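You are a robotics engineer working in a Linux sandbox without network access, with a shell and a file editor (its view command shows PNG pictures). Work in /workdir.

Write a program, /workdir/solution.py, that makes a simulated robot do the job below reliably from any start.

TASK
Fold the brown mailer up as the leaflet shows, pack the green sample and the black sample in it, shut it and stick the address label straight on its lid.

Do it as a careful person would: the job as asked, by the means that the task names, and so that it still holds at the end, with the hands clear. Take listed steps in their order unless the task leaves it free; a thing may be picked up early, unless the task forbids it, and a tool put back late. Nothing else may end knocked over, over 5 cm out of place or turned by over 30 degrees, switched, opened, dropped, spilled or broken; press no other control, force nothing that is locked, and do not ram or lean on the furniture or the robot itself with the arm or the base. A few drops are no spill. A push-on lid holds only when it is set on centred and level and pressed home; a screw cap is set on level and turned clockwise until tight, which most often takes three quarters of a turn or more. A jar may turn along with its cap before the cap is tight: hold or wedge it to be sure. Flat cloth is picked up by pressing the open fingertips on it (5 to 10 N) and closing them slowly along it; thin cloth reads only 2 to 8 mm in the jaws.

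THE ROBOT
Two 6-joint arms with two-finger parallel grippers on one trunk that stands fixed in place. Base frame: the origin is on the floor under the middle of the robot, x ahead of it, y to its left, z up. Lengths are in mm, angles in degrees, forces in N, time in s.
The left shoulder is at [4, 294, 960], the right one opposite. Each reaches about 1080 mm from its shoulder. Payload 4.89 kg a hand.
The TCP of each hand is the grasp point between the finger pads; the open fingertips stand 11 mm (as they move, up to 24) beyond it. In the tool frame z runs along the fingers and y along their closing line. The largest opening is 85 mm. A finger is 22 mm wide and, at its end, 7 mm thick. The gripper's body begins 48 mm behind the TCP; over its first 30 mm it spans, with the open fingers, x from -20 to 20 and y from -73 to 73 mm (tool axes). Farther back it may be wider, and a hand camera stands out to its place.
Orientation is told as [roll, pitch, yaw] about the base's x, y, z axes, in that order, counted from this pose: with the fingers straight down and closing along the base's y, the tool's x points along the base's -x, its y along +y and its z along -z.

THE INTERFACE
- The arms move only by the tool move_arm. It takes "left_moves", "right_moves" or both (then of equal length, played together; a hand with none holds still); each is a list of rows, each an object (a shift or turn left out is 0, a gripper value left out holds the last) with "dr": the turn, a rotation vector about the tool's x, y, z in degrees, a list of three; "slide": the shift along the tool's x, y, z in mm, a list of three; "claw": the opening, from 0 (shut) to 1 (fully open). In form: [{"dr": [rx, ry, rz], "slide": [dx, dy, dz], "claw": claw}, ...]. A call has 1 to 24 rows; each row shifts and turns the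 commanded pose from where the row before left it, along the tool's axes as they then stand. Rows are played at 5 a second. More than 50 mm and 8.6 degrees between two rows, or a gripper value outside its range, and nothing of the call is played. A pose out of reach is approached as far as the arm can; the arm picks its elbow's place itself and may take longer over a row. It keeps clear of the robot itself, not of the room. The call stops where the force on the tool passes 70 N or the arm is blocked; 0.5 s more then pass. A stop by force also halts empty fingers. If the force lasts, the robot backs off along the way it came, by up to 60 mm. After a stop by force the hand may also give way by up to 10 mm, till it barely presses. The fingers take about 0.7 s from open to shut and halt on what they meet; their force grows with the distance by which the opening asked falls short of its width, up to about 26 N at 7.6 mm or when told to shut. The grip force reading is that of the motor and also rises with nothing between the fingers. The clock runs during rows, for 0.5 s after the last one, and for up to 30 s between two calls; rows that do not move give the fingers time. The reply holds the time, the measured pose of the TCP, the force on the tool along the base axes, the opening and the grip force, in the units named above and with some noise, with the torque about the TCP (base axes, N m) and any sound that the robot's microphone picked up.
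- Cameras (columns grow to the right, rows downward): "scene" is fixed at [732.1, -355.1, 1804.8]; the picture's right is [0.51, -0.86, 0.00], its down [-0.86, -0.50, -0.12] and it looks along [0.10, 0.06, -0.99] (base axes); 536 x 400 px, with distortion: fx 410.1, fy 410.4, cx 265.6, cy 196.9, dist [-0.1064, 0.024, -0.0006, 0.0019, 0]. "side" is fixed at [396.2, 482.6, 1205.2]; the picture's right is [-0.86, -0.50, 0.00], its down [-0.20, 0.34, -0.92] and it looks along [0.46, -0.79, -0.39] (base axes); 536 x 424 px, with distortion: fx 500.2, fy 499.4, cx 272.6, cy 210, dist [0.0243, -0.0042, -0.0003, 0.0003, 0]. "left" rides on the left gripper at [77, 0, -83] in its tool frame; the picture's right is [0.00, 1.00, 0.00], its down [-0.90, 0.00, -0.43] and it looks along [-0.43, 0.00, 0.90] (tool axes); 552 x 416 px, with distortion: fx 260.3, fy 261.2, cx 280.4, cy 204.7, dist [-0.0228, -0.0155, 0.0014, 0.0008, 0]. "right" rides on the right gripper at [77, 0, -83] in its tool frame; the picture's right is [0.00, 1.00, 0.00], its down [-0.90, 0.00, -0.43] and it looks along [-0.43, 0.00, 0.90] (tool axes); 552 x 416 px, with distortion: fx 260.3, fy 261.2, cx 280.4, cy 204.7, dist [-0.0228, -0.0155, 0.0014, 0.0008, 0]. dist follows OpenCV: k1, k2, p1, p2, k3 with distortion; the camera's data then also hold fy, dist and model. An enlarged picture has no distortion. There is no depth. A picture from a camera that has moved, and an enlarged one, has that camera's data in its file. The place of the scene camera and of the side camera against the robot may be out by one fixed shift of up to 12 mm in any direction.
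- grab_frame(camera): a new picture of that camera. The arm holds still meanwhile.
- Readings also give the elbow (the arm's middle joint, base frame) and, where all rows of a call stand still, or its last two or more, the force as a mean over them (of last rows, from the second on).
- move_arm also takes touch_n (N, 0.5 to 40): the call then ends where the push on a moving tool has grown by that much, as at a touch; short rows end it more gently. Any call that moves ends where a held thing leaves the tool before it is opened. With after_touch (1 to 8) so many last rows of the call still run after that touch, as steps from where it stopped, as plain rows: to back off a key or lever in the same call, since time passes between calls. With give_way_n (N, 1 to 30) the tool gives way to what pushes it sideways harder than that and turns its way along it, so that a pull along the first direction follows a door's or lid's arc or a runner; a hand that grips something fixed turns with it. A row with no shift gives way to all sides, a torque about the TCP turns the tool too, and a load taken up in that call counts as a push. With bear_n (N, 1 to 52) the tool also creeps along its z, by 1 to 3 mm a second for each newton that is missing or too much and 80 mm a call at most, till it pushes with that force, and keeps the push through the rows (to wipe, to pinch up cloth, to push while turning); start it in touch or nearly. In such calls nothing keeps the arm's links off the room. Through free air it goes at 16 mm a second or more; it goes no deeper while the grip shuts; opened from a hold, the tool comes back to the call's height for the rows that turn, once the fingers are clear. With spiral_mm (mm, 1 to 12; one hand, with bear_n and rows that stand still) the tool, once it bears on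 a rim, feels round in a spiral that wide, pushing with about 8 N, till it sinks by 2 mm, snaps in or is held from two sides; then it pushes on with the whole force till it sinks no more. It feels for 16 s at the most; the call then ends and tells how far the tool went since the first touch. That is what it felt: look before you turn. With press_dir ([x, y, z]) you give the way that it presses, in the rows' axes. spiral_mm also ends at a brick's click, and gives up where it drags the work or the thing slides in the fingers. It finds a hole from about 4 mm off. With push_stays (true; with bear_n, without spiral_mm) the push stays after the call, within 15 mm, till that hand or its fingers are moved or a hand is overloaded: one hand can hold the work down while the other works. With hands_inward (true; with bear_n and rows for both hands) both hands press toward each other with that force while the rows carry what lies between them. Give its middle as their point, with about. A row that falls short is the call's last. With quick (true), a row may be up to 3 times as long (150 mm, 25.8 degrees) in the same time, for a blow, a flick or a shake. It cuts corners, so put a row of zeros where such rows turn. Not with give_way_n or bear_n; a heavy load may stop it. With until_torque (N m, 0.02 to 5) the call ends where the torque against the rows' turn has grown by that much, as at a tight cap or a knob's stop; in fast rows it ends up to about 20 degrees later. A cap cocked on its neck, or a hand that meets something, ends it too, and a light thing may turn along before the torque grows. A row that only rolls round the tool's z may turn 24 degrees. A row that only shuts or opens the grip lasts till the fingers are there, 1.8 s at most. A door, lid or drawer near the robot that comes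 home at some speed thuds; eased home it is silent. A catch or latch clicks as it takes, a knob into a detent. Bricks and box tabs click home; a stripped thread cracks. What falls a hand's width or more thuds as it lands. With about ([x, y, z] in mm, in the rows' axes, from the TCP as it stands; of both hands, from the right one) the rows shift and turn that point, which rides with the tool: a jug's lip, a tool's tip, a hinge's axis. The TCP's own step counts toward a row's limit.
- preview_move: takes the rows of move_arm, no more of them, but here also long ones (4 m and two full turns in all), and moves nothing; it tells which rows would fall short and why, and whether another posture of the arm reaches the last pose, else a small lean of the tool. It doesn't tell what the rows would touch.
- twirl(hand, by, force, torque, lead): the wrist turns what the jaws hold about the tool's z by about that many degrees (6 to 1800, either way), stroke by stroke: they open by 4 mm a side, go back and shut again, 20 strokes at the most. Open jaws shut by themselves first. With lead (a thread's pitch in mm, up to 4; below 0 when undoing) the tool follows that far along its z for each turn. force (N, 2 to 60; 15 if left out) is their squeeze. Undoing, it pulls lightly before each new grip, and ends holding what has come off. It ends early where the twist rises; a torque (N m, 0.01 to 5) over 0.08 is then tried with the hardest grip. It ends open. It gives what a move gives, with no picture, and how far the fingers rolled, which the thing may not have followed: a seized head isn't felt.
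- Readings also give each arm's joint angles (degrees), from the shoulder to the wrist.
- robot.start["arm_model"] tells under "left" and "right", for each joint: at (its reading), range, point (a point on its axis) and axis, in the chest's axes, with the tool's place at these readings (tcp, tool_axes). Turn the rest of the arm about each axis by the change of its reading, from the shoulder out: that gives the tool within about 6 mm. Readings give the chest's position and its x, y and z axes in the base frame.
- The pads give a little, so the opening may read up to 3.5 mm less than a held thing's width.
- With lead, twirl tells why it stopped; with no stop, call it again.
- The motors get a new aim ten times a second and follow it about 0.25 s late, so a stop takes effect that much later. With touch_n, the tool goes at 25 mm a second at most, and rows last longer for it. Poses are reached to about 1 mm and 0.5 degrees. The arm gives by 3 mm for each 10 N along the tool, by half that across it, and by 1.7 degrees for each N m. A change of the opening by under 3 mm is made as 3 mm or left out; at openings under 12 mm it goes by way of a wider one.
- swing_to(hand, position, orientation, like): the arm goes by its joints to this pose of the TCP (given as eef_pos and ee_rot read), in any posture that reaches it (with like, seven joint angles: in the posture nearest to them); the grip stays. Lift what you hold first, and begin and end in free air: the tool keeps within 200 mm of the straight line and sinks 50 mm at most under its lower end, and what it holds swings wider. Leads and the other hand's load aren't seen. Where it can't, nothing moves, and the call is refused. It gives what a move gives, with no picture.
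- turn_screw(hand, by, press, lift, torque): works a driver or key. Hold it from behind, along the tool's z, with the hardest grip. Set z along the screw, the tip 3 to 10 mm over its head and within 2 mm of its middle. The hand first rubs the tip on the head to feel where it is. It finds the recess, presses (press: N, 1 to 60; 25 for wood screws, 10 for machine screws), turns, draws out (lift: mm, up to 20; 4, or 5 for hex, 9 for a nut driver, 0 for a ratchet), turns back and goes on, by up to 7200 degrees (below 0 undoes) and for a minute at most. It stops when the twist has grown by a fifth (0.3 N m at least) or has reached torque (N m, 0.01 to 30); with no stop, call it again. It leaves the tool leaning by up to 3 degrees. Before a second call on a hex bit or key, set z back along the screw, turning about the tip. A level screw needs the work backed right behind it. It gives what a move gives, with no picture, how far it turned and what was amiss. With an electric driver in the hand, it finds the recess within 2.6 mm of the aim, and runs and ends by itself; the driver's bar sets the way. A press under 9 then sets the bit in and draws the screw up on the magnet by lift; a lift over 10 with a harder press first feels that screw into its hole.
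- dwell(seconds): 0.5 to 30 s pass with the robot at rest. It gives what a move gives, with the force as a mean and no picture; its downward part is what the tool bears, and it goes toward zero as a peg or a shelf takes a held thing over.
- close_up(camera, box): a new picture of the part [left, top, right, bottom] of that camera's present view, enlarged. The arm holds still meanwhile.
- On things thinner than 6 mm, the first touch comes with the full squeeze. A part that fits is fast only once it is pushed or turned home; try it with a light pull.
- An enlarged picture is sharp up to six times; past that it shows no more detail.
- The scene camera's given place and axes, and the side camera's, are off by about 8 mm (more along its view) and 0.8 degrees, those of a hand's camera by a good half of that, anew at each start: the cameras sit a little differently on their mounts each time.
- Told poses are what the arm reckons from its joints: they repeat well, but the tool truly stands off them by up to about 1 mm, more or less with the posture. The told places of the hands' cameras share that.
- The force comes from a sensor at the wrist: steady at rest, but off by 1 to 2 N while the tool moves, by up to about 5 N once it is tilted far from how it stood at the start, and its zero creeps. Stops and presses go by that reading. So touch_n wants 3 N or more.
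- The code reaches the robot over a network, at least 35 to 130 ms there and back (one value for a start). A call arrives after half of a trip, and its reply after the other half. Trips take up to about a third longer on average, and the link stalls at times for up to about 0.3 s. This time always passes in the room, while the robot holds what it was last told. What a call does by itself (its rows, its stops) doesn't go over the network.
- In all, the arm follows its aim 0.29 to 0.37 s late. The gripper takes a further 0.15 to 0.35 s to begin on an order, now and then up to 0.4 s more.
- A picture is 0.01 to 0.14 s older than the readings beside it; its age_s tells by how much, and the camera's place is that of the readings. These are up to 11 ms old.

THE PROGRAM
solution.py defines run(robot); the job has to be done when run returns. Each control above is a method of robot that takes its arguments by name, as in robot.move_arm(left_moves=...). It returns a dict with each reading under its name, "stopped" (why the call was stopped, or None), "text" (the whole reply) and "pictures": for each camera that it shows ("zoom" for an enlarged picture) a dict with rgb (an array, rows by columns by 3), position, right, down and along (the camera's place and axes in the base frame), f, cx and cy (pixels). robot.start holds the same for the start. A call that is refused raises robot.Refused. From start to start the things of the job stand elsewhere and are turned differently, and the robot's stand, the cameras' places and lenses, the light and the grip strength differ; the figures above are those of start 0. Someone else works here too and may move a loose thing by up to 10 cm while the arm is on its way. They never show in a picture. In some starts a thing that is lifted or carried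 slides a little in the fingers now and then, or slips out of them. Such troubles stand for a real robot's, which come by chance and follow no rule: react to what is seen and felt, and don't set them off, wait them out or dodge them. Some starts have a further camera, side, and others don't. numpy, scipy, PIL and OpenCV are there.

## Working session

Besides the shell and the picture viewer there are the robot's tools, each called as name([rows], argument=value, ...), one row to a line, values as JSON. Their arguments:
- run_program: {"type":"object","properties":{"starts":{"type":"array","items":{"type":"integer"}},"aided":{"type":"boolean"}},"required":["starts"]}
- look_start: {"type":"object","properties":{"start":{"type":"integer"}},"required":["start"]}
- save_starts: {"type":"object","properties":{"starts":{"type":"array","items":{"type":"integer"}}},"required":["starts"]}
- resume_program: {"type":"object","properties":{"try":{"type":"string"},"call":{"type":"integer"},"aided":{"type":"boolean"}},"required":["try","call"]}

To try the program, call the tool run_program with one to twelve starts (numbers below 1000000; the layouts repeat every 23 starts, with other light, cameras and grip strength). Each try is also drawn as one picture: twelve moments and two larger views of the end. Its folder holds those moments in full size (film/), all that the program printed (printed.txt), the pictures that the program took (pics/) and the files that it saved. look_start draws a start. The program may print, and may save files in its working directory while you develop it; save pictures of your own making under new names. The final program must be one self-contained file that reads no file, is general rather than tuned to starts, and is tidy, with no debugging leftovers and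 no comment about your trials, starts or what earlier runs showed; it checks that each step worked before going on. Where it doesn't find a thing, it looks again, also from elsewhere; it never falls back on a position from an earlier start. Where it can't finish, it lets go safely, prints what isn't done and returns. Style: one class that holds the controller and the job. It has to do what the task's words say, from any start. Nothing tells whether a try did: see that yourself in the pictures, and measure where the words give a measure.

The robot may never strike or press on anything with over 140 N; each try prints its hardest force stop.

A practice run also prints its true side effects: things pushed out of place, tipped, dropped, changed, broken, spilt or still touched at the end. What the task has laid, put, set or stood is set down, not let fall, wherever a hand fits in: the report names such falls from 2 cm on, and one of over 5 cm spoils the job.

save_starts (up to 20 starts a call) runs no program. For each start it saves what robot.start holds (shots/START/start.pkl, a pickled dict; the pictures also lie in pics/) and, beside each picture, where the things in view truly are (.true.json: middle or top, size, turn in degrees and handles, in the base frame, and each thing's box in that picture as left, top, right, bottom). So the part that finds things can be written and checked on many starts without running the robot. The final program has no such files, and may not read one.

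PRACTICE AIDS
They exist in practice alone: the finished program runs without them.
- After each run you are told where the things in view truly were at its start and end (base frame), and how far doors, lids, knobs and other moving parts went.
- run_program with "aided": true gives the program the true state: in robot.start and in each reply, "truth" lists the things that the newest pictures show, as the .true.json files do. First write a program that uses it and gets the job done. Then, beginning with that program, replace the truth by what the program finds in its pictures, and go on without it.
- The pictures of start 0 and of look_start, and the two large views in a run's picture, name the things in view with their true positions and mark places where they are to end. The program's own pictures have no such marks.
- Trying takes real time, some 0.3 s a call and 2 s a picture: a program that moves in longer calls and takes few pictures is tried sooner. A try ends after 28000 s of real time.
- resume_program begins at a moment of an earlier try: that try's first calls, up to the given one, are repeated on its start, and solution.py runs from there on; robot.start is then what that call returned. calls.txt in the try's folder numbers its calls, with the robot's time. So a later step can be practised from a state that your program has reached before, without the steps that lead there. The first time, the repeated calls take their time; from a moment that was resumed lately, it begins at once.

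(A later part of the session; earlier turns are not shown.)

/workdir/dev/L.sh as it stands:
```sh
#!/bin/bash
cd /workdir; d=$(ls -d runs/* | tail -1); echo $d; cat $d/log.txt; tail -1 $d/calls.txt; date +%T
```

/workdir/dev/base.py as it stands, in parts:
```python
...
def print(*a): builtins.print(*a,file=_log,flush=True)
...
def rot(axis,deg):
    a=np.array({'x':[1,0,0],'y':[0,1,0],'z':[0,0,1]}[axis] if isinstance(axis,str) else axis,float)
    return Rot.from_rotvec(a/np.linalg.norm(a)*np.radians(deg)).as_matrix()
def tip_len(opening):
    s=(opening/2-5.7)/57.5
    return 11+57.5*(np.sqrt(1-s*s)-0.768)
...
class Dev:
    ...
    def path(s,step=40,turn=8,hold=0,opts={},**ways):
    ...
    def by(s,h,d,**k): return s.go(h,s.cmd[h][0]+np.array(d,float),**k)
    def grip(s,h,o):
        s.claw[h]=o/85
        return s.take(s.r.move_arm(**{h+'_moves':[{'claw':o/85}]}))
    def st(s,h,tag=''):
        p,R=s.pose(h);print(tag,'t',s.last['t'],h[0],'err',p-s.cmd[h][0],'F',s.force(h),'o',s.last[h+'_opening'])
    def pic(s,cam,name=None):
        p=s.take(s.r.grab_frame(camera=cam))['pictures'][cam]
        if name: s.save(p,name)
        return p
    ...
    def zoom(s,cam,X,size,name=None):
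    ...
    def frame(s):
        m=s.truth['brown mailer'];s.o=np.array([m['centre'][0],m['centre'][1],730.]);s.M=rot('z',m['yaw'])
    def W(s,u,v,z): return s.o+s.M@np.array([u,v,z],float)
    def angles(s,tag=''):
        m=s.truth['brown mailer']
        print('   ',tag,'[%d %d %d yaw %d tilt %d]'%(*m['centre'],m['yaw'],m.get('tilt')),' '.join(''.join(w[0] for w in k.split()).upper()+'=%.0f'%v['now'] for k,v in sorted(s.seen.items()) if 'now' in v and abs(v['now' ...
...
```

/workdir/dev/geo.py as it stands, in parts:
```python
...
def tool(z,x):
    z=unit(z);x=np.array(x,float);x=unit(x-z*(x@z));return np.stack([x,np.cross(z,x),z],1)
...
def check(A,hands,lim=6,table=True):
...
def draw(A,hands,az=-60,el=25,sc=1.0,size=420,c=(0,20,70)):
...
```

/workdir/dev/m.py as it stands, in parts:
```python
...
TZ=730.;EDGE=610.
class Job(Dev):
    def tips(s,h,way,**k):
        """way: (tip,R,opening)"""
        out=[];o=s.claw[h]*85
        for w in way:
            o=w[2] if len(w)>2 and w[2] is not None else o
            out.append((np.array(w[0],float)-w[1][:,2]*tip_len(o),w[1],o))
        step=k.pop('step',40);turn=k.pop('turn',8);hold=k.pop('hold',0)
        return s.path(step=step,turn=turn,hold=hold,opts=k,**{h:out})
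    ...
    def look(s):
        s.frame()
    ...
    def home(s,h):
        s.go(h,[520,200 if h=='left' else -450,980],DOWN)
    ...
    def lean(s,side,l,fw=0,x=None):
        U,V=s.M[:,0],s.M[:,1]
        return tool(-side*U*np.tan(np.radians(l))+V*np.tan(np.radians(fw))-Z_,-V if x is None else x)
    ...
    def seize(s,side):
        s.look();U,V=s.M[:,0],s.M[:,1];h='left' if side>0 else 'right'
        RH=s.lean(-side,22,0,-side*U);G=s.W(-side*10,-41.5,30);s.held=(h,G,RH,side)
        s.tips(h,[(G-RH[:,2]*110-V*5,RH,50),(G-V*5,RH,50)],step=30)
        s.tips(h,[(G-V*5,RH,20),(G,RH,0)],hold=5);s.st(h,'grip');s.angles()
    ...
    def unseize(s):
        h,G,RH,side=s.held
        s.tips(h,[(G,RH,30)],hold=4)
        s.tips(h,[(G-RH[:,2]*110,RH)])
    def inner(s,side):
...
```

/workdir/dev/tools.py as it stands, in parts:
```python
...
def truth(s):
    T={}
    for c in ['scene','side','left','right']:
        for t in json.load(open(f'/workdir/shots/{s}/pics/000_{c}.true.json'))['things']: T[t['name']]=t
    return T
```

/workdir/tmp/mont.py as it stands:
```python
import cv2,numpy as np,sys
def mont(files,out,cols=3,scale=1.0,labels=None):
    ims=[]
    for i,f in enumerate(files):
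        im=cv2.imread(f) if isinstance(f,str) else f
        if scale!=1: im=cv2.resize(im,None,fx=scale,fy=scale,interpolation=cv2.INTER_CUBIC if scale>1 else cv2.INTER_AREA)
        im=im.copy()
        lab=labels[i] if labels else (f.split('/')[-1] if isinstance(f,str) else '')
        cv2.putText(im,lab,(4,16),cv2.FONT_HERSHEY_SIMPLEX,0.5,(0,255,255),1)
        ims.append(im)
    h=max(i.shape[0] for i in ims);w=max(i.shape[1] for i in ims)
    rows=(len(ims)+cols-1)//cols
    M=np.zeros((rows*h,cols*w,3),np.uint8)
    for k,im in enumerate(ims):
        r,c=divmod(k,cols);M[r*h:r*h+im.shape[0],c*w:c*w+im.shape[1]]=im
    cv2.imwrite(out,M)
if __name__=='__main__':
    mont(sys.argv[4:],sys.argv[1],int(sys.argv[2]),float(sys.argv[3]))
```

```bash
cd /workdir; cat dev/geo.py; cat dev/kin.py; cat dev/tools.py; ls runs
```

```text
"""offline geometry: mailer panels + grippers, distances and drawing (mailer frame, z=0 table)"""
import numpy as np, cv2
from scipy.spatial import ConvexHull
from scipy.spatial.transform import Rotation as Rot
np.set_printoptions(precision=1,suppress=True,linewidth=200)
def rot(axis,deg):
    a=np.array({'x':[1,0,0],'y':[0,1,0],'z':[0,0,1]}[axis] if isinstance(axis,str) else axis,float)
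    return Rot.from_rotvec(a/np.linalg.norm(a)*np.radians(deg)).as_matrix()
def unit(v): v=np.array(v,float);return v/np.linalg.norm(v)
def tool(z,x):
    z=unit(z);x=np.array(x,float);x=unit(x-z*(x@z));return np.stack([x,np.cross(z,x),z],1)
def tip_len(o):
    s=(o/2-5.7)/57.5
    return 11+57.5*(np.sqrt(1-s*s)-0.768)
def rectp(u0,u1,v0,v1): return [(u0,v0),(u1,v0),(u1,v1),(u0,v1)]
P={'B':(None,None,None,rectp(-83.3,83.3,-41.5,41.5)),
 'F':('B',(0,-41.5),(-1,0),rectp(-80,80,-100.6,-41.5)),
 'K':('B',(0,41.5),(1,0),rectp(-80,80,41.5,100.6)),
 'L':('K',(0,100.6),(1,0),rectp(-73,73,100.6,180.1)),
 'T':('L',(0,180.1),(1,0),[(-69,180.1),(69,180.1),(69,220),(57,232),(-57,232),(-69,220)])}
for s,n in((1,'r'),(-1,'l')):
    m=lambda L:[(s*u,v) for u,v in L]
    P['Ef'+n]=('F',(s*79.9,0),(0,-s),m([(79.9,-45),(118.5,-45),(118.5,-84),(95,-99),(79.9,-99)]))
    P['Ek'+n]=('K',(s*79.9,0),(0,-s),m([(79.9,45),(118.5,45),(118.5,84),(95,99),(79.9,99)]))
    P['W'+n]=('L',(s*72,0),(0,-s),m([(72,104),(92,108),(110,120),(123,138),(123,158),(72,175)]))
    P['O'+n]=('B',(s*83.3,0),(0,-s),m(rectp(83.3,142.4,-43.3,43.3)))
    P['P'+n]=('O'+n,(s*142.4,0),(0,-s),m(rectp(142.4,149.1,-41,41)))
    P['I'+n]=('P'+n,(s*149.1,0),(0,-s),m([(149.1,-39.5),(208.5,-36.3),(208.5,36.3),(149.1,39.5)]))
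def frames(A):
    F={}
    for k,(par,pt,ax,poly) in P.items():
        if par is None: F[k]=(np.eye(3),np.zeros(3));continue
        R,t=F[par];Q=rot([ax[0],ax[1],0],A.get(k,0));p=np.array([pt[0],pt[1],1.45])
        F[k]=(R@Q,t+R@(p-Q@p))
    return F
_S={}
def samples(k):
    if k not in _S:
        poly=np.array(P[k][3],np.float32);pts=[]
        for a,b in zip(poly,np.roll(poly,-1,0)): pts+=list(np.linspace(a,b,int(np.linalg.norm(b-a)/1.5)+2))
        lo,hi=poly.min(0),poly.max(0)
        pts+=[(x,y) for x in np.arange(lo[0],hi[0],2.5) for y in np.arange(lo[1],hi[1],2.5) if cv2.pointPolygonTest(poly,(float(x),float(y)),False)>0]
        _S[k]=np.c_[np.array(pts),np.full(len(pts),1.45)]
    return _S[k]
def prism(yz,x): return np.array([(sx*x,y,z) for y,z in yz for sx in(-1,1)],float)
def gripper(w):
    L=tip_len(w);h=w/2;G={}
    for s,n in((1,'+'),(-1,'-')):
        m=lambda Q:[(s*y,z) for y,z in Q]
        G['pad'+n]=prism(m([(h,L),(h+7.5,L),(h+7.5,L-37.5),(h,L-37.5)]),11)
        G['fol'+n]=prism(m([(h+7.5,L-20),(h+31,L-45),(h+31,L-57),(h+2,L-45),(h+2,L-37.5)]),14)
        G['lnk'+n]=prism(m([(h+3,L-42),(h+31,L-57),(max(57,h+28),-66),(40,-95),(7,-95),(7,-76)]),20)
    a=np.arange(12)*np.pi/6
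    G['body']=np.array([(44*np.cos(t),44*np.sin(t),z) for t in a for z in(-76,-240)])
    G['cam']=np.array([(x,y,z) for x in(40,93) for y in(-16,16) for z in(-70,-100)],float)
    return G
def placed(tip,R,w):
    p=np.array(tip,float)-R[:,2]*tip_len(w)
    return {k:v@R.T+p for k,v in gripper(w).items()}
def dist(V,X):
    e=ConvexHull(V).equations
    return (X@e[:,:3].T+e[:,3]).max(1).min()
def dense(V):
    H=ConvexHull(V);t=np.linspace(0,1,12)[:,None]
    return np.concatenate([V[a]*(1-t)+V[b]*t for s in H.simplices for a,b in((s[0],s[1]),(s[1],s[2]),(s[0],s[2]))])
def check(A,hands,lim=6,table=True):
    F=frames(A);out=[];Gs=[placed(*h) for h in hands]
    X={k:samples(k)@F[k][0].T+F[k][1] for k in P}
    for i,G in enumerate(Gs):
        for g,V in G.items():
            for k in P:
                d=dist(V,X[k])-1.45
                if d<lim: out.append('%d%s-%s:%.1f'%(i,g,k,d))
            if table and V[:,2].min()<lim and not g.startswith('pad'): out.append('%d%s-table:%.1f'%(i,g,V[:,2].min()))
    if len(Gs)==2:
        D={k:dense(v) for k,v in Gs[1].items()}
        out.append('hh %.0f %s %s'%min((dist(V,D[k]),g,k) for g,V in Gs[0].items() for k in D))
    return ' '.join(out)
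def draw(A,hands,az=-60,el=25,sc=1.0,size=420,c=(0,20,70)):
    F=frames(A);R=tool(-np.array([np.cos(np.radians(el))*np.cos(np.radians(az)),np.cos(np.radians(el))*np.sin(np.radians(az)),np.sin(np.radians(el))]),[-np.sin(np.radians(az)),np.cos(np.radians(az)),0])
    img=np.full((size,size,3),235,np.uint8);zb=np.full((size,size),1e9);tris=[]
    for k in P:
        V=np.array([(u,v,z) for u,v in P[k][3] for z in(0,2.9)])@F[k][0].T+F[k][1];tris.append((V,(90,150,200)))
    for h,col in zip(hands,((110,110,110),(170,120,90))):
        tris+=[(V,col) for V in placed(*h).values()]
    Y,X=np.mgrid[:size,:size]
    for V,col in tris:
        Q=(V-c)@R*sc+[size/2,size/2,0];H=ConvexHull(Q)
        for s,e in zip(H.simplices,H.equations):
            if e[2]>-1e-3: continue
            m=np.zeros((size,size),np.uint8);cv2.fillConvexPoly(m,np.round(Q[s,:2]*16).astype(np.int32),1,shift=4)
            ii=np.nonzero(m);z=np.clip(-(e[0]*ii[1]+e[1]*ii[0]+e[3])/e[2],Q[s,2].min(),Q[s,2].max());ok=z<zb[ii];ii=(ii[0][ok],ii[1][ok])
            zb[ii]=z[ok];img[ii]=np.array(col)*(0.7+0.45*(e[:3]@unit([-.4,-.7,-.6])))
    return img
import os;os.chdir('/tmp')
exec(open('/workdir/dev/base.py').read());print=builtins.print
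d=pickle.load(open('/workdir/shots/19/start.pkl','rb'))
A={h:Arm(d['arm_model'][h],np.array(d['chest position'])) for h in('left','right')}
X_,Y_,Z_=np.eye(3)
def t(h,tip,R,name='',L=24):
    a=A[h];p=np.array(tip)-L*R[:,2];q=a.at.copy();p0,R0=a.fk(q)[:2]
    rv=Rot.from_matrix(R0.T@R).as_rotvec()
    for k in np.linspace(0,1,12): q,e=a.ik(p0+(p-p0)*k,R0@Rot.from_rotvec(rv*k).as_matrix(),q)
    P=a.fk(q)[2]
    print(name,h,q,'err %.0f'%e,'OUT' if ((q<a.lim[:,0])|(q>a.lim[:,1])).any() else '','w1',P[3].round(),'w2',P[4].round())
import cv2,numpy as np,pickle,json,sys
sys.path.insert(0,'/workdir/tmp')
from mont import mont
def proj(p,X):
    d=np.atleast_2d(X)-p['position'];c=np.stack([d@p['right'],d@p['down'],d@p['along']],1)
    x=c[:,0]/c[:,2];y=c[:,1]/c[:,2];k1,k2,p1,p2,k3=p.get('dist',np.zeros(5));r=x*x+y*y
    g=1+k1*r+k2*r*r+k3*r**3
    xd=x*g+2*p1*x*y+p2*(r+2*x*x);yd=y*g+p1*(r+2*y*y)+2*p2*x*y
    return np.stack([p['f']*xd+p['cx'],p.get('fy',p['f'])*yd+p['cy']],1)
def rect(p,o,a,b,n,m):
    I,J=np.meshgrid(np.arange(n),np.arange(m),indexing='ij')
    X=np.array(o,float)+I[...,None]*np.array(a,float)+J[...,None]*np.array(b,float)
    uv=proj(p,X.reshape(-1,3)).reshape(n,m,2).astype(np.float32)
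    return cv2.remap(np.ascontiguousarray(p['rgb'][:,:,::-1]),uv[...,0],uv[...,1],cv2.INTER_LINEAR)
def truth(s):
    T={}
    for c in ['scene','side','left','right']:
        for t in json.load(open(f'/workdir/shots/{s}/pics/000_{c}.true.json'))['things']: T[t['name']]=t
    return T
003_start4
004_start5
005_start11
006_start11
007_start11
008_start11
009_start11
010_start19
011_start19
012_start19
013_start19
014_start19
015_start19
016_start19
017_start19
018_start19
019_start19
```

resume_program(try="runs/019_start19", call=101, aided=true)

```text
start 19: the program ran to its end; ended at 280 s after 29 calls; force stops 0; side effects: none; picture: runs/020_start19/film.png
truly, at the start (base frame, mm): brown mailer middle [732.0, -298.0, 731.0], turned 67.0 degrees; green sample middle [799.0, 75.0, 738.0], turned 1.0 degrees; brown mailer inside top [729.0, -297.0, 733.0], turned 67.0 degrees; black sample middle [932.0, 37.0, 738.0], turned 160.0 degrees; address label middle [809.0, -570.0, 806.0], turned -59.0 degrees; brown mailer left lid wing middle [567.0, -329.0, 731.0], turned to 0.0 degrees (shut 90.0, open 0.0); brown mailer left back ear middle [630.0, -361.0, 731.0], turned to 0.0 degrees (shut 90.0, open 0.0); brown mailer left inner wall middle [662.0, -462.0, 731.0], turned to -0.0 degrees (shut 90.0, open 0.0); brown mailer tuck flap middle [543.0, -217.0, 731.0], turned to -0.0 degrees (shut 90.0, open 0.0); brown mailer left wall top middle [675.0, -432.0, 731.0], turned to -0.0 degrees (shut 90.0, open 0.0); brown mailer lid middle [603.0, -243.0, 731.0], turned to -0.0 degrees (shut 90.0, open 0.0); brown mailer left outer wall middle [688.0, -402.0, 731.0], turned to -0.0 degrees (shut 90.0, open 0.0); brown mailer back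 wall middle [667.0, -270.0, 731.0], turned to -0.0 degrees (shut 90.0, open 0.0); brown mailer left front ear middle [757.0, -415.0, 731.0], turned to -0.0 degrees (shut 90.0, open 0.0); brown mailer right lid wing middle [641.0, -158.0, 731.0], turned to 0.0 degrees (shut 90.0, open 0.0); brown mailer right back ear middle [707.0, -181.0, 731.0], turned to 0.0 degrees (shut 90.0, open 0.0)
truly, at the end (base frame, mm): brown mailer middle [670.0, -149.0, 731.0], turned -90.0 degrees; green sample middle [799.0, 77.0, 738.0], turned -3.0 degrees; brown mailer inside top [674.0, -149.0, 733.0], turned -90.0 degrees; black sample middle [932.0, 37.0, 738.0], turned 160.0 degrees; address label middle [809.0, -570.0, 806.0], turned -59.0 degrees; brown mailer right wall top middle [670.0, -230.0, 791.0], turned to 78.9 degrees (shut 90.0, open 0.0); brown mailer right lid wing middle [737.0, -242.0, 826.0], turned to 0.0 degrees (shut 90.0, open 0.0); brown mailer right front ear middle [647.0, -230.0, 759.0], turned to 89.3 degrees (shut 90.0, open 0.0); brown mailer right outer wall middle [670.0, -233.0, 761.0], turned to 89.6 degrees (shut 90.0, open 0.0); brown mailer right inner wall middle [670.0, -226.0, 763.0], turned to 100.3 degrees (shut 90.0, open 0.0); brown mailer right back ear middle [702.0, -229.0, 763.0], turned to 89.2 degrees (shut 90.0, open 0.0); brown mailer tuck flap middle [753.0, -149.0, 891.0], turned to 1.2 degrees (shut 90.0, open 0.0); brown mailer lid middle [737.0, -149.0, 827.0], turned to 0.4 degrees (shut 90.0, open 0.0); brown mailer front wall middle [628.0, -150.0, 761.0], turned to 89.9 degrees (shut 90.0, open 0.0); brown mailer back wall middle [719.0, -149.0, 760.0], turned to 74.8 degrees (shut 90.0, open 0.0); brown mailer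 left front ear middle [646.0, -69.0, 759.0], turned to 87.8 degrees (shut 90.0, open 0.0)
truly, parts that move: brown mailer left lid wing turns from 90 (shut) to 0 (open) degrees: 0 at the start, 0 to 0 on the way, -0 at the end; brown mailer left back ear turns from 90 (shut) to 0 (open) degrees: 0 at the start, -1 to 154.1 on the way, 85.9 at the end; brown mailer left inner wall turns from 90 (shut) to 0 (open) degrees: -0 at the start, -0 to -0 on the way, 0 at the end; brown mailer tuck flap turns from 90 (shut) to 0 (open) degrees: -0 at the start, -0 to 1.3 on the way, 1.2 at the end; brown mailer left wall top turns from 90 (shut) to 0 (open) degrees: -0 at the start, -0.1 to -0 on the way, -0.1 at the end; brown mailer lid turns from 90 (shut) to 0 (open) degrees: -0 at the start, -0 to 0.7 on the way, 0.4 at the end; brown mailer left outer wall turns from 90 (shut) to 0 (open) degrees: -0 at the start, -0 to 90.3 on the way, 44.8 at the end; brown mailer back wall turns from 90 (shut) to 0 (open) degrees: -0 at the start, -0 to 77.8 on the way, 74.8 at the end
```

```bash
cd /workdir; dev/L.sh; ls runs/020_start19 runs/020_start19/pics | head -60
```

```text
runs/020_start19
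     [670 -149 732 yaw -90 tilt 0] BW=75 FW=90 LBE=86 LFE=88 LOW=45 RBE=85 RFE=88 ROW=46
    ready [670 -149 732 yaw -90 tilt 0] BW=75 FW=90 LBE=86 LFE=88 LOW=45 RBE=85 RFE=88
    a [670 -149 732 yaw -90 tilt 0] BW=75 FW=90 LBE=86 LFE=88 LOW=45 RBE=85 RFE=88 ROW=78
    b [670 -149 732 yaw -90 tilt 0] BW=75 FW=90 LBE=86 LFE=88 LOW=45 RBE=90 RFE=90 RIW=9 ROW=90 RWT=12
    c [670 -149 732 yaw -90 tilt 0] BW=75 FW=90 LBE=86 LFE=88 LOW=45 RBE=90 RFE=90 RIW=12 ROW=90 RWT=34
65 t 255.1 r err [-0.1  0.3  0.8] F [ 1.4 -0.1  1. ] o 77.7
     [670 -149 732 yaw -90 tilt 0] BW=75 FW=90 LBE=86 LFE=88 LOW=45 RBE=90 RFE=90 RIW=12 ROW=90 RWT=49
90 t 257.1 r err [-0.1  0.1  0.2] F [0.8 0.1 1.3] o 68.4
     [670 -149 732 yaw -90 tilt 0] BW=75 FW=90 LBE=86 LFE=88 LOW=45 RBE=90 RFE=90 RIW=11 ROW=90 RWT=75
115 t 259.1 r err [-0.1  0.7  0.8] F [0.9 0.1 1.2] o 56.3
     [670 -149 732 yaw -90 tilt 0] BW=75 FW=90 LBE=86 LFE=88 LOW=45 RBE=90 RFE=90 RIW=13 ROW=90 RWT=100
140 t 261.0 r err [-0.1  0.6  0.4] F [0.4 0.6 1.7] o 42.0
     [670 -149 732 yaw -90 tilt 0] BW=75 FW=90 LBE=86 LFE=88 LOW=45 RBE=90 RFE=90 RIW=39 ROW=90 RWT=100
  text: stopped in row 5 (right hand): the held thing left the tool; the commanded pose is now the measured one
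  stopped: stopped in row 5 (right hand): the held thing left the tool; the commanded pose is now the
160 t 263.0 r err [0. 0. 0.] F [0.8 1.3 0.1] o 29.6
     [670 -149 732 yaw -90 tilt 0] BW=75 FW=90 LBE=86 LFE=88 LOW=45 RBE=89 RFE=89 RIW=61 ROW=89 RWT=98
180 t 264.8 r err [0.1 0.8 1.9] F [ 1.4 -0.8  3.3] o 11.6
     [670 -149 731 yaw -90 tilt 0] BW=75 FW=90 LBE=86 LFE=88 LOW=45 RBE=89 RFE=89 RIW=107 ROW=90 RWT=70
shut t 267.2 r err [ 0.  -0.2  1.9] F [-0.4 -1.7  4.9] o 9.3
     [670 -149 732 yaw -90 tilt 0] BW=75 FW=90 LBE=86 LFE=88 LOW=45 RBE=89 RFE=89 RIW=109 ROW=90 RWT=71
open t 270.0 r err [ 0.   0.1 -0.2] F [ 1.  -0.3  0.5] o 30.4
     [670 -149 732 yaw -90 tilt 0] BW=75 FW=90 LBE=86 LFE=88 LOW=45 RBE=89 RFE=89 RIW=101 ROW=90 RWT=78
     [670 -149 732 yaw -90 tilt 0] BW=75 FW=90 LBE=86 LFE=88 LOW=45 RFE=89 RIW=100 ROW=90 RWT=79
     [670 -149 731 yaw -90 tilt 0] BW=75 FW=90 LFE=88 RBE=89 RFE=89 RIW=100 ROW=90 RWT=79
130 280.0 s close_up
18:24:19
runs/020_start19:
calls.txt
film
film.png
log.txt
pics
printed.txt
r115.pkl
r115.png
r140.pkl
r140.png
r160.pkl
r160.png
r180.pkl
r180.png
r65.pkl
r65.png
r90.pkl
r90.png
rready.pkl
rready.png
side.pkl
side.png
solution.py
top.pkl
top.png

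runs/020_start19/pics:
135_scene.json
135_scene.png
137_right.json
137_right.png
142_right.json
142_right.png
144_right.json
144_right.png
147_right.json
147_right.png
149_right.json
149_right.png
151_right.json
151_right.png
153_right.json
153_right.png
161_scene.json
161_scene.png
162_scene.json
162_scene.png
163_zoom.json
163_zoom.png
164_side.json
164_side.png
165_zoom.json
165_zoom.png
```

```bash
cd /workdir; cat runs/020_start19/printed.txt | head; tail -32 runs/020_start19/calls.txt | cut -c1-220; cd runs/020_start19; python3 ../../tmp/mont.py /tmp/m.png 3 0.8 r140.png r160.png r180.png top.png side.png
```

```text
99 241.2 s move_arm
100 243.3 s move_arm
101 245.1 s move_arm
102 245.2 s grab_frame
103 248.1 s move_arm
104 248.2 s grab_frame
105 250.5 s move_arm
106 251.8 s move_arm
107 253.2 s move_arm
108 255.1 s move_arm
109 255.2 s grab_frame
110 257.1 s move_arm
111 257.2 s grab_frame
112 259.1 s move_arm
113 259.2 s grab_frame
114 261.0 s move_arm
115 261.1 s grab_frame
116 263.0 s move_arm
117 263.1 s grab_frame
118 264.8 s move_arm
119 264.9 s grab_frame
120 267.2 s move_arm
121 270.0 s move_arm
122 272.7 s move_arm
123 275.0 s move_arm
124 276.5 s move_arm
125 279.6 s move_arm
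126 279.7 s grab_frame
127 279.8 s grab_frame
128 279.9 s close_up
129 279.9 s grab_frame
130 280.0 s close_up
```

View /tmp/m.png

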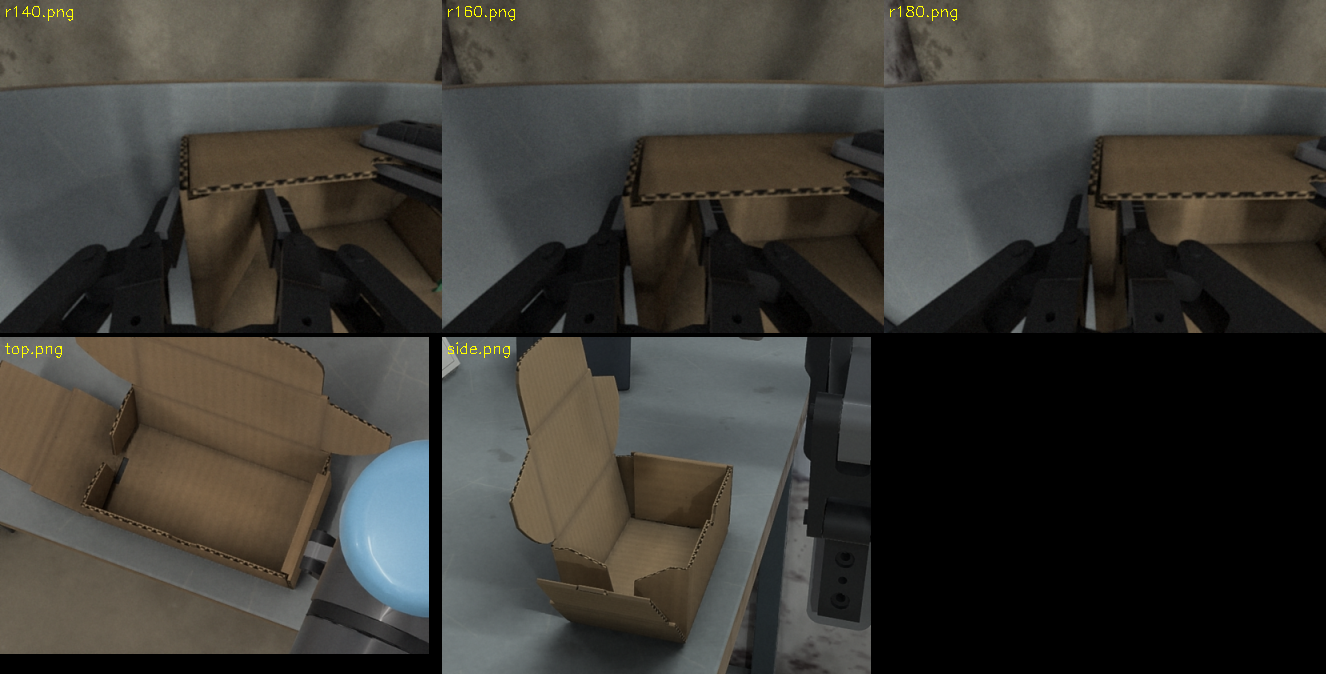

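```bash
cd /workdir
cat > dev/r.py <<'E'
def run(robot):
    s=Job(robot);s.pic('scene');s.frame();s.angles()
    try:
        U,V=s.M[:,0],s.M[:,1]
        R=s.lean(1,10,0)
        s.tips('right',[(s.W(80,-5,100),R,0),(s.W(80,-5,68),R)],hold=2);s.st('right','above')
        for z in (62,60,58,56):
            rep=s.tips('right',[(s.W(80,-5,z),R)],step=2,hold=2);s.st('right',str(z));s.pic('right');s.angles()
        print(rep['text'][:1500],list(rep))
        s.tips('right',[(s.W(80,-5,100),R,0),(s.W(170,-40,150),R)]);s.pic('scene');s.angles()
        s.seize(-1)
        s.inner(-1);s.unseize();s.home('left');s.home('right');s.pic('scene');s.angles()
    except Quit: pass
    s.zoom('scene',s.W(0,0,30),330,'top');s.zoom('side',s.W(0,0,60),330,'side')
E
cat dev/base.py dev/m.py dev/r.py > solution.py
```

```text
(no output)
```

resume_program(try="runs/020_start19", call=125, aided=true)

```text
start 19: the program ran to its end; ended at 332 s after 43 calls; force stops 0; side effects: none; picture: runs/021_start19/film.png
truly, at the start (base frame, mm): brown mailer middle [732.0, -298.0, 731.0], turned 67.0 degrees; green sample middle [799.0, 75.0, 738.0], turned 1.0 degrees; brown mailer inside top [729.0, -297.0, 733.0], turned 67.0 degrees; black sample middle [932.0, 37.0, 738.0], turned 160.0 degrees; address label middle [809.0, -570.0, 806.0], turned -59.0 degrees; brown mailer left lid wing middle [567.0, -329.0, 731.0], turned to 0.0 degrees (shut 90.0, open 0.0); brown mailer left back ear middle [630.0, -361.0, 731.0], turned to 0.0 degrees (shut 90.0, open 0.0); brown mailer left inner wall middle [662.0, -462.0, 731.0], turned to -0.0 degrees (shut 90.0, open 0.0); brown mailer tuck flap middle [543.0, -217.0, 731.0], turned to -0.0 degrees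 (shut 90.0, open 0.0); brown mailer left wall top middle [675.0, -432.0, 731.0], turned to -0.0 degrees (shut 90.0, open 0.0); brown mailer lid middle [603.0, -243.0, 731.0], turned to -0.0 degrees (shut 90.0, open 0.0); brown mailer left outer wall middle [688.0, -402.0, 731.0], turned to -0.0 degrees (shut 90.0, open 0.0); brown mailer back wall middle [667.0, -270.0, 731.0], turned to -0.0 degrees (shut 90.0, open 0.0); brown mailer left front ear middle [757.0, -415.0, 731.0], turned to -0.0 degrees (shut 90.0, open 0.0); brown mailer right lid wing middle [641.0, -158.0, 731.0], turned to 0.0 degrees (shut 90.0, open 0.0); brown mailer right back ear middle [707.0, -181.0, 731.0], turned to 0.0 degrees (shut 90.0, open 0.0)
truly, at the end (base frame, mm): brown mailer middle [670.0, -150.0, 731.0], turned -90.0 degrees; green sample middle [799.0, 77.0, 738.0], turned -3.0 degrees; brown mailer inside top [674.0, -150.0, 733.0], turned -90.0 degrees; black sample middle [932.0, 37.0, 738.0], turned 160.0 degrees; address label middle [809.0, -570.0, 806.0], turned -59.0 degrees; brown mailer right wall top middle [670.0, -230.0, 791.0], turned to 84.8 degrees (shut 90.0, open 0.0); brown mailer right lid wing middle [737.0, -243.0, 826.0], turned to 0.0 degrees (shut 90.0, open 0.0); brown mailer right outer wall middle [670.0, -234.0, 761.0], turned to 89.5 degrees (shut 90.0, open 0.0); brown mailer right inner wall middle [670.0, -227.0, 762.0], turned to 94.4 degrees (shut 90.0, open 0.0); brown mailer right back ear middle [702.0, -230.0, 763.0], turned to 89.2 degrees (shut 90.0, open 0.0); brown mailer left wall top middle [671.0, -70.0, 791.0], turned to 79.3 degrees (shut 90.0, open 0.0); brown mailer left lid wing middle [738.0, -57.0, 826.0], turned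 to -0.0 degrees (shut 90.0, open 0.0); brown mailer left front ear middle [647.0, -70.0, 759.0], turned to 89.3 degrees (shut 90.0, open 0.0); brown mailer left outer wall middle [671.0, -67.0, 761.0], turned to 89.6 degrees (shut 90.0, open 0.0); brown mailer left inner wall middle [671.0, -74.0, 763.0], turned to 99.9 degrees (shut 90.0, open 0.0); brown mailer front wall middle [629.0, -150.0, 761.0], turned to 89.9 degrees (shut 90.0, open 0.0)
truly, parts that move: brown mailer left lid wing turns from 90 (shut) to 0 (open) degrees: 0 at the start, 0 to 0 on the way, -0 at the end; brown mailer left back ear turns from 90 (shut) to 0 (open) degrees: 0 at the start, 0 to 90.2 on the way, 89.2 at the end; brown mailer left inner wall turns from 90 (shut) to 0 (open) degrees: -0 at the start, -0 to 109.3 on the way, 99.9 at the end; brown mailer tuck flap turns from 90 (shut) to 0 (open) degrees: -0 at the start, -0 to 1.2 on the way, 1.1 at the end; brown mailer left wall top turns from 90 (shut) to 0 (open) degrees: -0 at the start, -0.1 to 100.1 on the way, 79.3 at the end; brown mailer lid turns from 90 (shut) to 0 (open) degrees: -0 at the start, -0 to 0.4 on the way, 0.3 at the end; brown mailer left outer wall turns from 90 (shut) to 0 (open) degrees: -0 at the start, -0 to 90.5 on the way, 89.6 at the end; brown mailer back wall turns from 90 (shut) to 0 (open) degrees: -0 at the start, -0 to 74.9 on the way, 74.8 at the end
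```

```bash
cd /workdir; dev/L.sh
```

```text
runs/021_start19
     [670 -149 731 yaw -90 tilt 0] BW=75 FW=90 LFE=88 RBE=89 RFE=89 RIW=100 ROW=90 RWT=79
above t 281.6 r err [ 0.1 -0.4 -0.3] F [1.  0.  0.4] o 0.0
  text: heard: click
62 t 283.4 r err [ 0.  -0.6  1. ] F [0.  0.1 3.1] o 0.0
     [670 -149 731 yaw -90 tilt 0] BW=75 FW=90 LFE=88 RBE=89 RFE=89 RIW=99 ROW=90 RWT=80
60 t 284.8 r err [ 0.  -0.6  2.8] F [-0.6  0.3  7.1] o 0.0
     [670 -149 731 yaw -90 tilt 0] BW=75 FW=90 LFE=88 RBE=89 RFE=89 RIW=99 ROW=90 RWT=80
58 t 286.2 r err [ 0.1 -0.5  4.6] F [-2.   0.2 11.2] o 0.0
     [670 -149 731 yaw -90 tilt 0] BW=75 FW=90 LFE=88 RBE=89 RFE=89 RIW=97 ROW=90 RWT=82
56 t 287.6 r err [ 0.  -0.3  6.6] F [-3.3 -0.2 15.7] o 0.0
     [670 -149 732 yaw -90 tilt 0] BW=75 FW=90 LFE=88 RBE=89 RFE=89 RIW=94 ROW=90 RWT=85
t: 287.6
left_eef_pos: [518.9, 199.6, 980.3]
left_ee_rot: [0.1, -0.1, 0.2]
left_ft_force: [0.2, -0.1, 0.7]
left_mean force: [0.15, -0.25, 0.56]
left_moment: [0.0, 0.02, 0.0]
left_opening: 29.9
left_grasp_force: 0.1
left_joint angles: [10.4, 4.6, 0.0, 109.8, 114.4, 90.1, 10.6]
left_elbow: [92.0, 407.2, 1384.1]
right_eef_pos: [665.0, -233.5, 816.3]
right_ee_rot: [10.2, -0.2, 0.0]
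right_ft_force: [-3.3, -0.2, 15.7]
right_mean force: [-3.25, -0.24, 15.68]
right_moment: [0.03, 0.24, 0.04]
right_opening: 0.0
right_grasp_force: 20.1
right_joint angles: [0.9, 31.5, 0.0, 101.9, 133.7, 79.8, 0.9]
right_elbow: [282.1, -409.0, 1323.1]
right joints allow a turn about the tool's z of: [170.0, -170.0]
chest position: [-0.3, 0.0, 960.0]
chest axes: [[1.0, 0.0, 0.0004], [0.0, 1.0, -0.0001], [-0.0004, 0.0001, 1.0]] ['stopped', 'text', 't', 'left_eef_pos', 'left_ee_rot', 'left_ft_force', 'left_mean force', 'left_moment', 'left_opening', 'left_grasp_force', 'left_joint angles', 'left_elbow', 'right_eef_pos', 'right_ee_rot', 'right_ft_force', 'right_mean force', 'right_moment', 'right_opening', 'right_grasp_force', 'right_joint angles', 'right_elbow', "right joints allow a turn about the tool's z of", 'chest position', 'chest axes', 'truth', 'pictures']
     [670 -149 731 yaw -90 tilt 0] BW=75 FW=90 LFE=88 RBE=89 RFE=89 RIW=94 ROW=90 RWT=85
grip t 295.5 r err [ 0.2  0.3 -0.5] F [ 0.5  0.4 -0.3] o 2.9
     [670 -150 732 yaw -90 tilt 0] BW=75 FW=90 LBE=86 LFE=88 LOW=45 RBE=89 RFE=89 RIW=94 ROW=90 RWT=85
    ready [670 -150 732 yaw -90 tilt 0] BW=75 FW=90 LFE=88 RBE=89 RFE=89 RIW=94 ROW=90 RWT=85
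    a [670 -150 732 yaw -90 tilt 0] FW=90 LBE=86 LFE=88 LOW=79 RFE=89 RIW=94 ROW=90 RWT=85
    b [670 -150 732 yaw -90 tilt 0] FW=90 LBE=90 LFE=90 LIW=9 LOW=90 LWT=12 RFE=89 RIW=94 ROW=90 RWT=85
    c [670 -150 732 yaw -90 tilt 0] FW=90 LBE=90 LFE=90 LIW=12 LOW=90 LWT=35 RFE=89 RIW=94 ROW=90 RWT=85
65 t 304.8 l err [-1.4 -0.6 -0.1] F [-1.8  2.5  1.3] o 78.0
     [670 -150 732 yaw -90 tilt 0] FW=90 LBE=90 LFE=90 LIW=12 LOW=90 LWT=49 RFE=89 RIW=94 ROW=90 RWT=85
90 t 307.6 l err [-1.5 -0.9  0.4] F [-1.4  1.3  0.9] o 69.9
     [670 -150 732 yaw -90 tilt 0] FW=90 LBE=90 LFE=90 LIW=10 LOW=90 LWT=75 RFE=89 RIW=94 ROW=90 RWT=85
115 t 310.6 l err [-0.9 -0.4 -0.7] F [-0.7  0.4  2.5] o 57.1
     [670 -150 732 yaw -90 tilt 0] BW=75 FW=90 LBE=90 LFE=90 LIW=13 LOW=90 LWT=100 RFE=89 RIW=94 ROW=90 RWT=85
  text: stopped in row 5 (left hand): the held thing left the tool; the commanded pose is now the measured one
  stopped: stopped in row 5 (left hand): the held thing left the tool; the commanded pose is now the 
140 t 311.9 l err [0. 0. 0.] F [-0.6  0.5  2.9] o 42.3
     [670 -150 732 yaw -90 tilt 0] BW=75 FW=90 LBE=90 LFE=90 LIW=38 LOW=90 LWT=100 RFE=89 RIW=94 ROW=90 RWT=85
160 t 313.7 l err [-0.5 -0.4  1.6] F [-1.3 -0.5  3.3] o 26.7
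     [670 -150 731 yaw -90 tilt 0] BW=75 FW=90 LBE=90 LFE=90 LIW=58 LOW=90 LWT=100 RFE=89 RIW=94 ROW=90 RWT=85
180 t 315.5 l err [ 0.1 -0.6  2. ] F [0.5 0.4 4.9] o 10.7
     [670 -150 731 yaw -90 tilt 0] BW=75 FW=90 LBE=89 LFE=89 LIW=108 LOW=90 LWT=70 RFE=89 RIW=94 ROW=90 RWT=85
shut t 317.9 l err [-0.1 -0.2  2. ] F [-0.2  0.8  5.5] o 9.3
     [670 -150 732 yaw -90 tilt 0] BW=75 FW=90 LBE=89 LFE=89 LIW=109 LOW=90 LWT=71 RFE=89 RIW=94 ROW=90 RWT=85
open t 320.6 l err [-0.5 -0.2 -0.3] F [-0.3 -0.1  0.8] o 30.4
     [670 -150 732 yaw -90 tilt 0] BW=75 FW=90 LBE=89 LFE=89 LIW=101 LOW=90 LWT=78 RFE=89 RIW=94 ROW=90 RWT=85
     [670 -150 732 yaw -90 tilt 0] BW=75 FW=90 LFE=89 LIW=100 LOW=90 LWT=79 RBE=89 RFE=89 RIW=94 ROW=90 RWT=85
     [670 -150 731 yaw -90 tilt 0] LFE=89 LIW=100 LOW=90 LWT=79 RBE=89 RFE=89 RIW=94 ROW=90 RWT=85
168 332.4 s close_up
18:28:18
```

```bash
cd /workdir
cat > /tmp/g1.py <<'E'
exec(open('/workdir/dev/geo.py').read())
X_,Y_,Z_=np.eye(3);U,V=X_,Y_
def lean(side,l,fw=0,x=None): return tool(-side*U*np.tan(np.radians(l))+V*np.tan(np.radians(fw))-Z_,-V if x is None else x)
A=dict(F=90,K=90,Efr=90,Ekr=90,Efl=90,Ekl=90,Or=90,Ol=90,Pr=90,Pl=90,Ir=90,Il=90)
ims=[]
side=1
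for W in (0,45,90,130,155,165):
    t=np.radians(W);d=side*U*np.cos(t)-V*np.sin(t);n=-side*U*np.sin(t)-V*np.cos(t)
    R=lean(side,45,np.interp(W,[45,120],[0,12]))
    p=np.array([side*72,41.5,104])+40*d-n*(1.45+5*abs(np.sin(t))+11*abs(np.cos(t)))
    H=(np.array([-side*15,41.5,118]),lean(-side,22,0,-side*U),2.9)
    B=dict(A,Wr=W,Wl=95)
    print(W,check(B,[H,(p,R,0)]));ims.append(draw(B,[H,(p,R,0)],az=-70,el=25,c=(0,20,130)))
cv2.imwrite('/tmp/m.png',np.vstack([np.hstack(ims[:3]),np.hstack(ims[3:])]))
E
python3 /tmp/g1.py
```

```text
0 0pad+-L:-0.0 0pad+-T:-0.0 0fol+-L:3.8 0fol+-T:2.0 0lnk+-L:3.7 0lnk+-T:2.8 0pad--L:0.0 0pad--T:0.0 0fol--L:3.8 0fol--T:2.0 0lnk--L:3.7 0lnk--T:2.8 1pad+-Wr:-0.0 1fol+-Wr:1.2 1pad--Wr:-0.0 1fol--Wr:3.8 hh 90 lnk+ pad+
45 0pad+-L:-0.0 0pad+-T:-0.0 0fol+-L:3.8 0fol+-T:2.0 0lnk+-L:3.7 0lnk+-T:2.8 0pad--L:0.0 0pad--T:0.0 0fol--L:3.8 0fol--T:2.0 0lnk--L:3.7 0lnk--T:2.8 1pad+-Wr:0.1 1pad--Wr:1.9 hh 87 lnk+ pad+
90 0pad+-L:-0.0 0pad+-T:-0.0 0fol+-L:3.8 0fol+-T:2.0 0lnk+-L:3.7 0lnk+-T:2.8 0pad--L:0.0 0pad--T:0.0 0fol--L:3.8 0fol--T:2.0 0lnk--L:3.7 0lnk--T:2.8 1pad+-Wr:-0.9 1pad--Wr:2.9 hh 58 lnk+ pad+
130 0pad+-L:-0.0 0pad+-T:-0.0 0fol+-L:3.8 0fol+-T:2.0 0lnk+-L:3.7 0lnk+-T:2.8 0pad--L:0.0 0pad--T:0.0 0fol--L:3.8 0fol--T:2.0 0lnk--L:3.7 0lnk--T:2.8 1pad+-Wr:0.7 1pad--Wr:2.9 hh 44 lnk+ pad+
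155 0pad+-L:-0.0 0pad+-T:-0.0 0fol+-L:3.8 0fol+-T:2.0 0lnk+-L:3.7 0lnk+-T:2.8 0pad--L:0.0 0pad--T:0.0 0fol--L:3.8 0fol--T:2.0 0lnk--L:3.7 0lnk--T:2.8 1pad+-Wr:0.4 1fol+-Wr:4.1 1pad--Wr:1.6 1fol--Wr:5.9 hh 32 pad- pad+
165 0pad+-L:-0.0 0pad+-T:-0.0 0fol+-L:3.8 0fol+-T:2.0 0lnk+-L:3.7 0lnk+-T:2.8 0pad--L:0.0 0pad--T:0.0 0fol--L:3.8 0fol--T:2.0 0lnk--L:3.7 0lnk--T:2.8 1pad+-Wr:0.5 1fol+-Wr:2.7 1lnk+-Wr:4.7 1pad--Wr:1.1 1fol--Wr:4.1 1lnk--Wr:4.2 hh 27 pad- pad+
```

View /tmp/m.png

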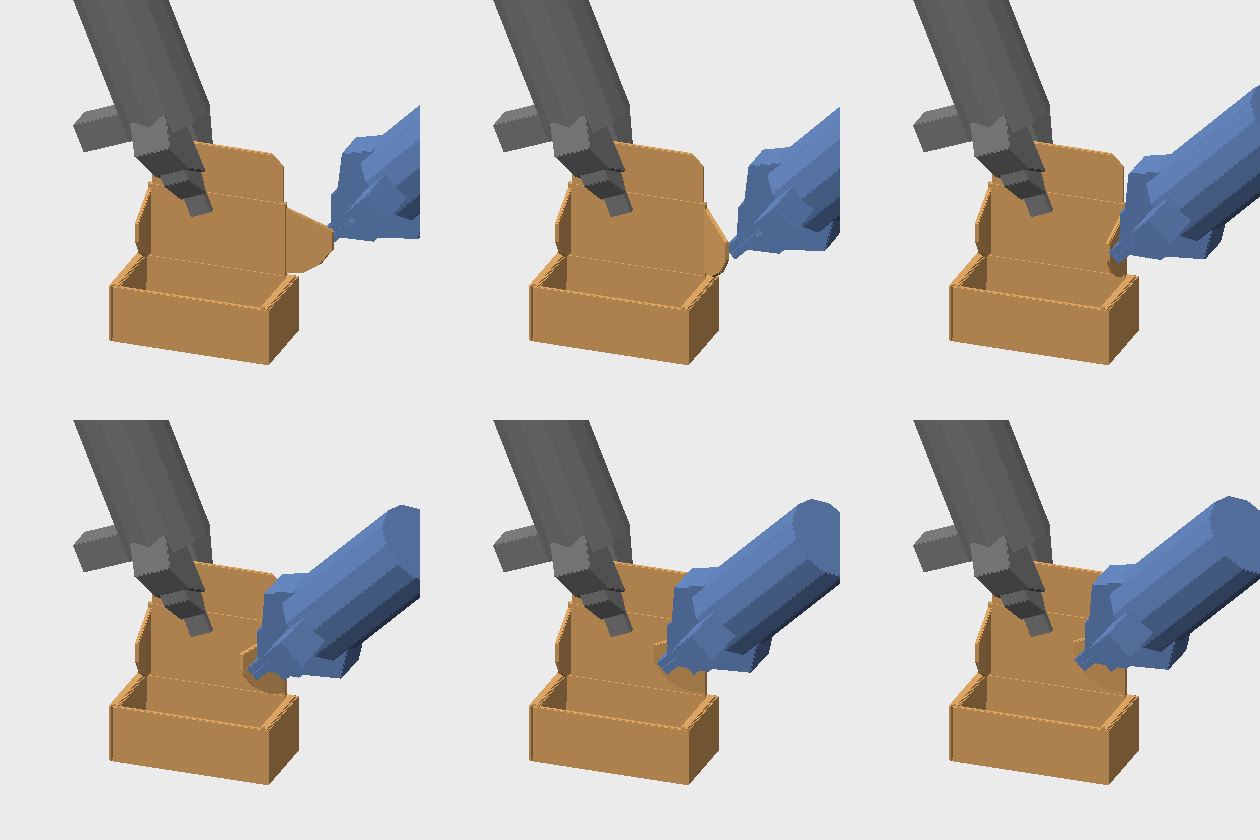

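```bash
cd /workdir; tail -8 runs/021_start19/calls.txt; cat >> dev/m.py <<'E'
    def seat(s,side):
        s.look();h='right' if side>0 else 'left';R=s.lean(side,10,8)
        s.tips(h,[(s.W(side*100,-20,130),R,0),(s.W(side*80,-5,70),R)],hold=2)
        s.tips(h,[(s.W(side*80,-5,55),R)],step=4,hold=2);s.st(h,'seat')
        s.tips(h,[(s.W(side*80,-5,100),R,0),(s.W(side*170,-40,150),R)]);s.angles()
    def carry(s,h,P,R,o,Q,S):
        s.tips(h,[(P+Z_*110,R,85),(P+Z_*25,R)]);s.tips(h,[(P+Z_*2,R)],step=10,hold=2);s.st(h,'over')
        s.grip(h,o-10);s.st(h,'gripped');s.claw[h]=(o-10)/85
        L=tip_len(o)
        s.path(**{h:[(P-R[:,2]*L+Z_*110,R),(Q-S[:,2]*L+Z_*110,S)]})
        s.path(step=15,hold=2,**{h:[(Q-S[:,2]*L,S)]});s.st(h,'set')
        s.grip(h,min(85,o+6));s.by(h,[0,0,110],step=25)
    def pack(s):
        h='left';T=tool([np.sin(.2),0,-np.cos(.2)],-X_)
        b=s.truth['black sample'];Q=rot('z',b['yaw']-180)
        s.carry(h,np.r_[b['centre'][:2],TZ+5],Q@T,54,np.array([690,100,TZ+5]),rot('z',-90)@T)
        for i,n in enumerate(('green sample','black sample')):
            s.pic('scene');s.look();b=s.truth[n];print(b)
            Q=rot('z',(b['yaw']-90+100)%180-100)
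            s.carry(h,np.r_[b['centre'][:2],TZ+5],Q@T,80,s.W(0,0,2.9+17*i+5),s.M@rot('z',90)@T);s.angles(n)
        s.home(h)
    def backwall(s):
        s.look();U,V=s.M[:,0],s.M[:,1];R=tool(-U*.9-V*.7-Z_*.9,Z_)
        s.tips('right',[(s.W(190,120,130),R,0),(s.W(55,85,45),R),(s.W(50,66,45),R)],hold=2);s.st('right','behind')
        for v in (60,56,52,48,44):
            s.tips('right',[(s.W(50,v,45),R)],hold=2);s.st('right',str(v));s.angles()
        s.tips('right',[(s.W(55,85,45),R),(s.W(190,120,130),R)]);s.pic('scene');s.angles()
    def wing(s,side,top=160):
        s.look();U,V=s.M[:,0],s.M[:,1];F='right' if side>0 else 'left';h='left' if side>0 else 'right'
        RH=s.lean(-side,22,0,-side*U);G=s.W(-side*15,41.5,120)
        s.tips(h,[(G-RH[:,2]*120+V*8,RH,85),(G+V*5,RH,85)],step=30)
        s.tips(h,[(G+V*4,RH,30),(G,RH,0)],hold=5);s.st(h,'grip');s.angles()
        def at(W):
            t=np.radians(W);d=side*U*np.cos(t)-V*np.sin(t);n=-side*U*np.sin(t)-V*np.cos(t)
            return s.W(side*72,41.5,104)+40*d-n*(1.45+5*abs(np.sin(t))+11*abs(np.cos(t))),s.lean(side,45,np.interp(W,[45,120],[0,12])),0
        p,R,_=at(0)
        s.tips(F,[(s.W(side*190,75,150),R,0),(p+V*20,R)])
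        s.tips(F,[at(a) for a in np.linspace(0,top,14)],hold=14);s.st(F,'wing');s.st(h,'holder');s.angles()
        s.tips(F,[at(a) for a in (135,110,90,70)]+[(s.W(side*180,-10,150),R)]);s.angles('free')
        s.tips(h,[(G,RH,40)],hold=4);s.tips(h,[(G-RH[:,2]*120,RH),(s.W(-side*190,30,230),RH)]);s.pic('scene');s.angles('let go')
E
cat > dev/r.py <<'E'
def run(robot):
    s=Job(robot);s.pic('scene');s.frame();s.angles()
    try:
        s.seat(-1);s.seize(1);s.backwall();s.unseize();s.home('right');s.home('left');s.pic('scene');s.angles()
        s.pack();s.pic('scene');s.angles()
        s.wing(1);s.wing(-1)
    except Quit: pass
    s.zoom('scene',s.W(0,0,30),330,'top');s.zoom('side',s.W(0,0,60),330,'side')
E
cat dev/base.py dev/m.py dev/r.py > solution.py
```

```text
161 327.0 s move_arm
162 328.9 s move_arm
163 332.1 s move_arm
164 332.1 s grab_frame
165 332.2 s grab_frame
166 332.3 s close_up
167 332.4 s grab_frame
168 332.4 s close_up
```

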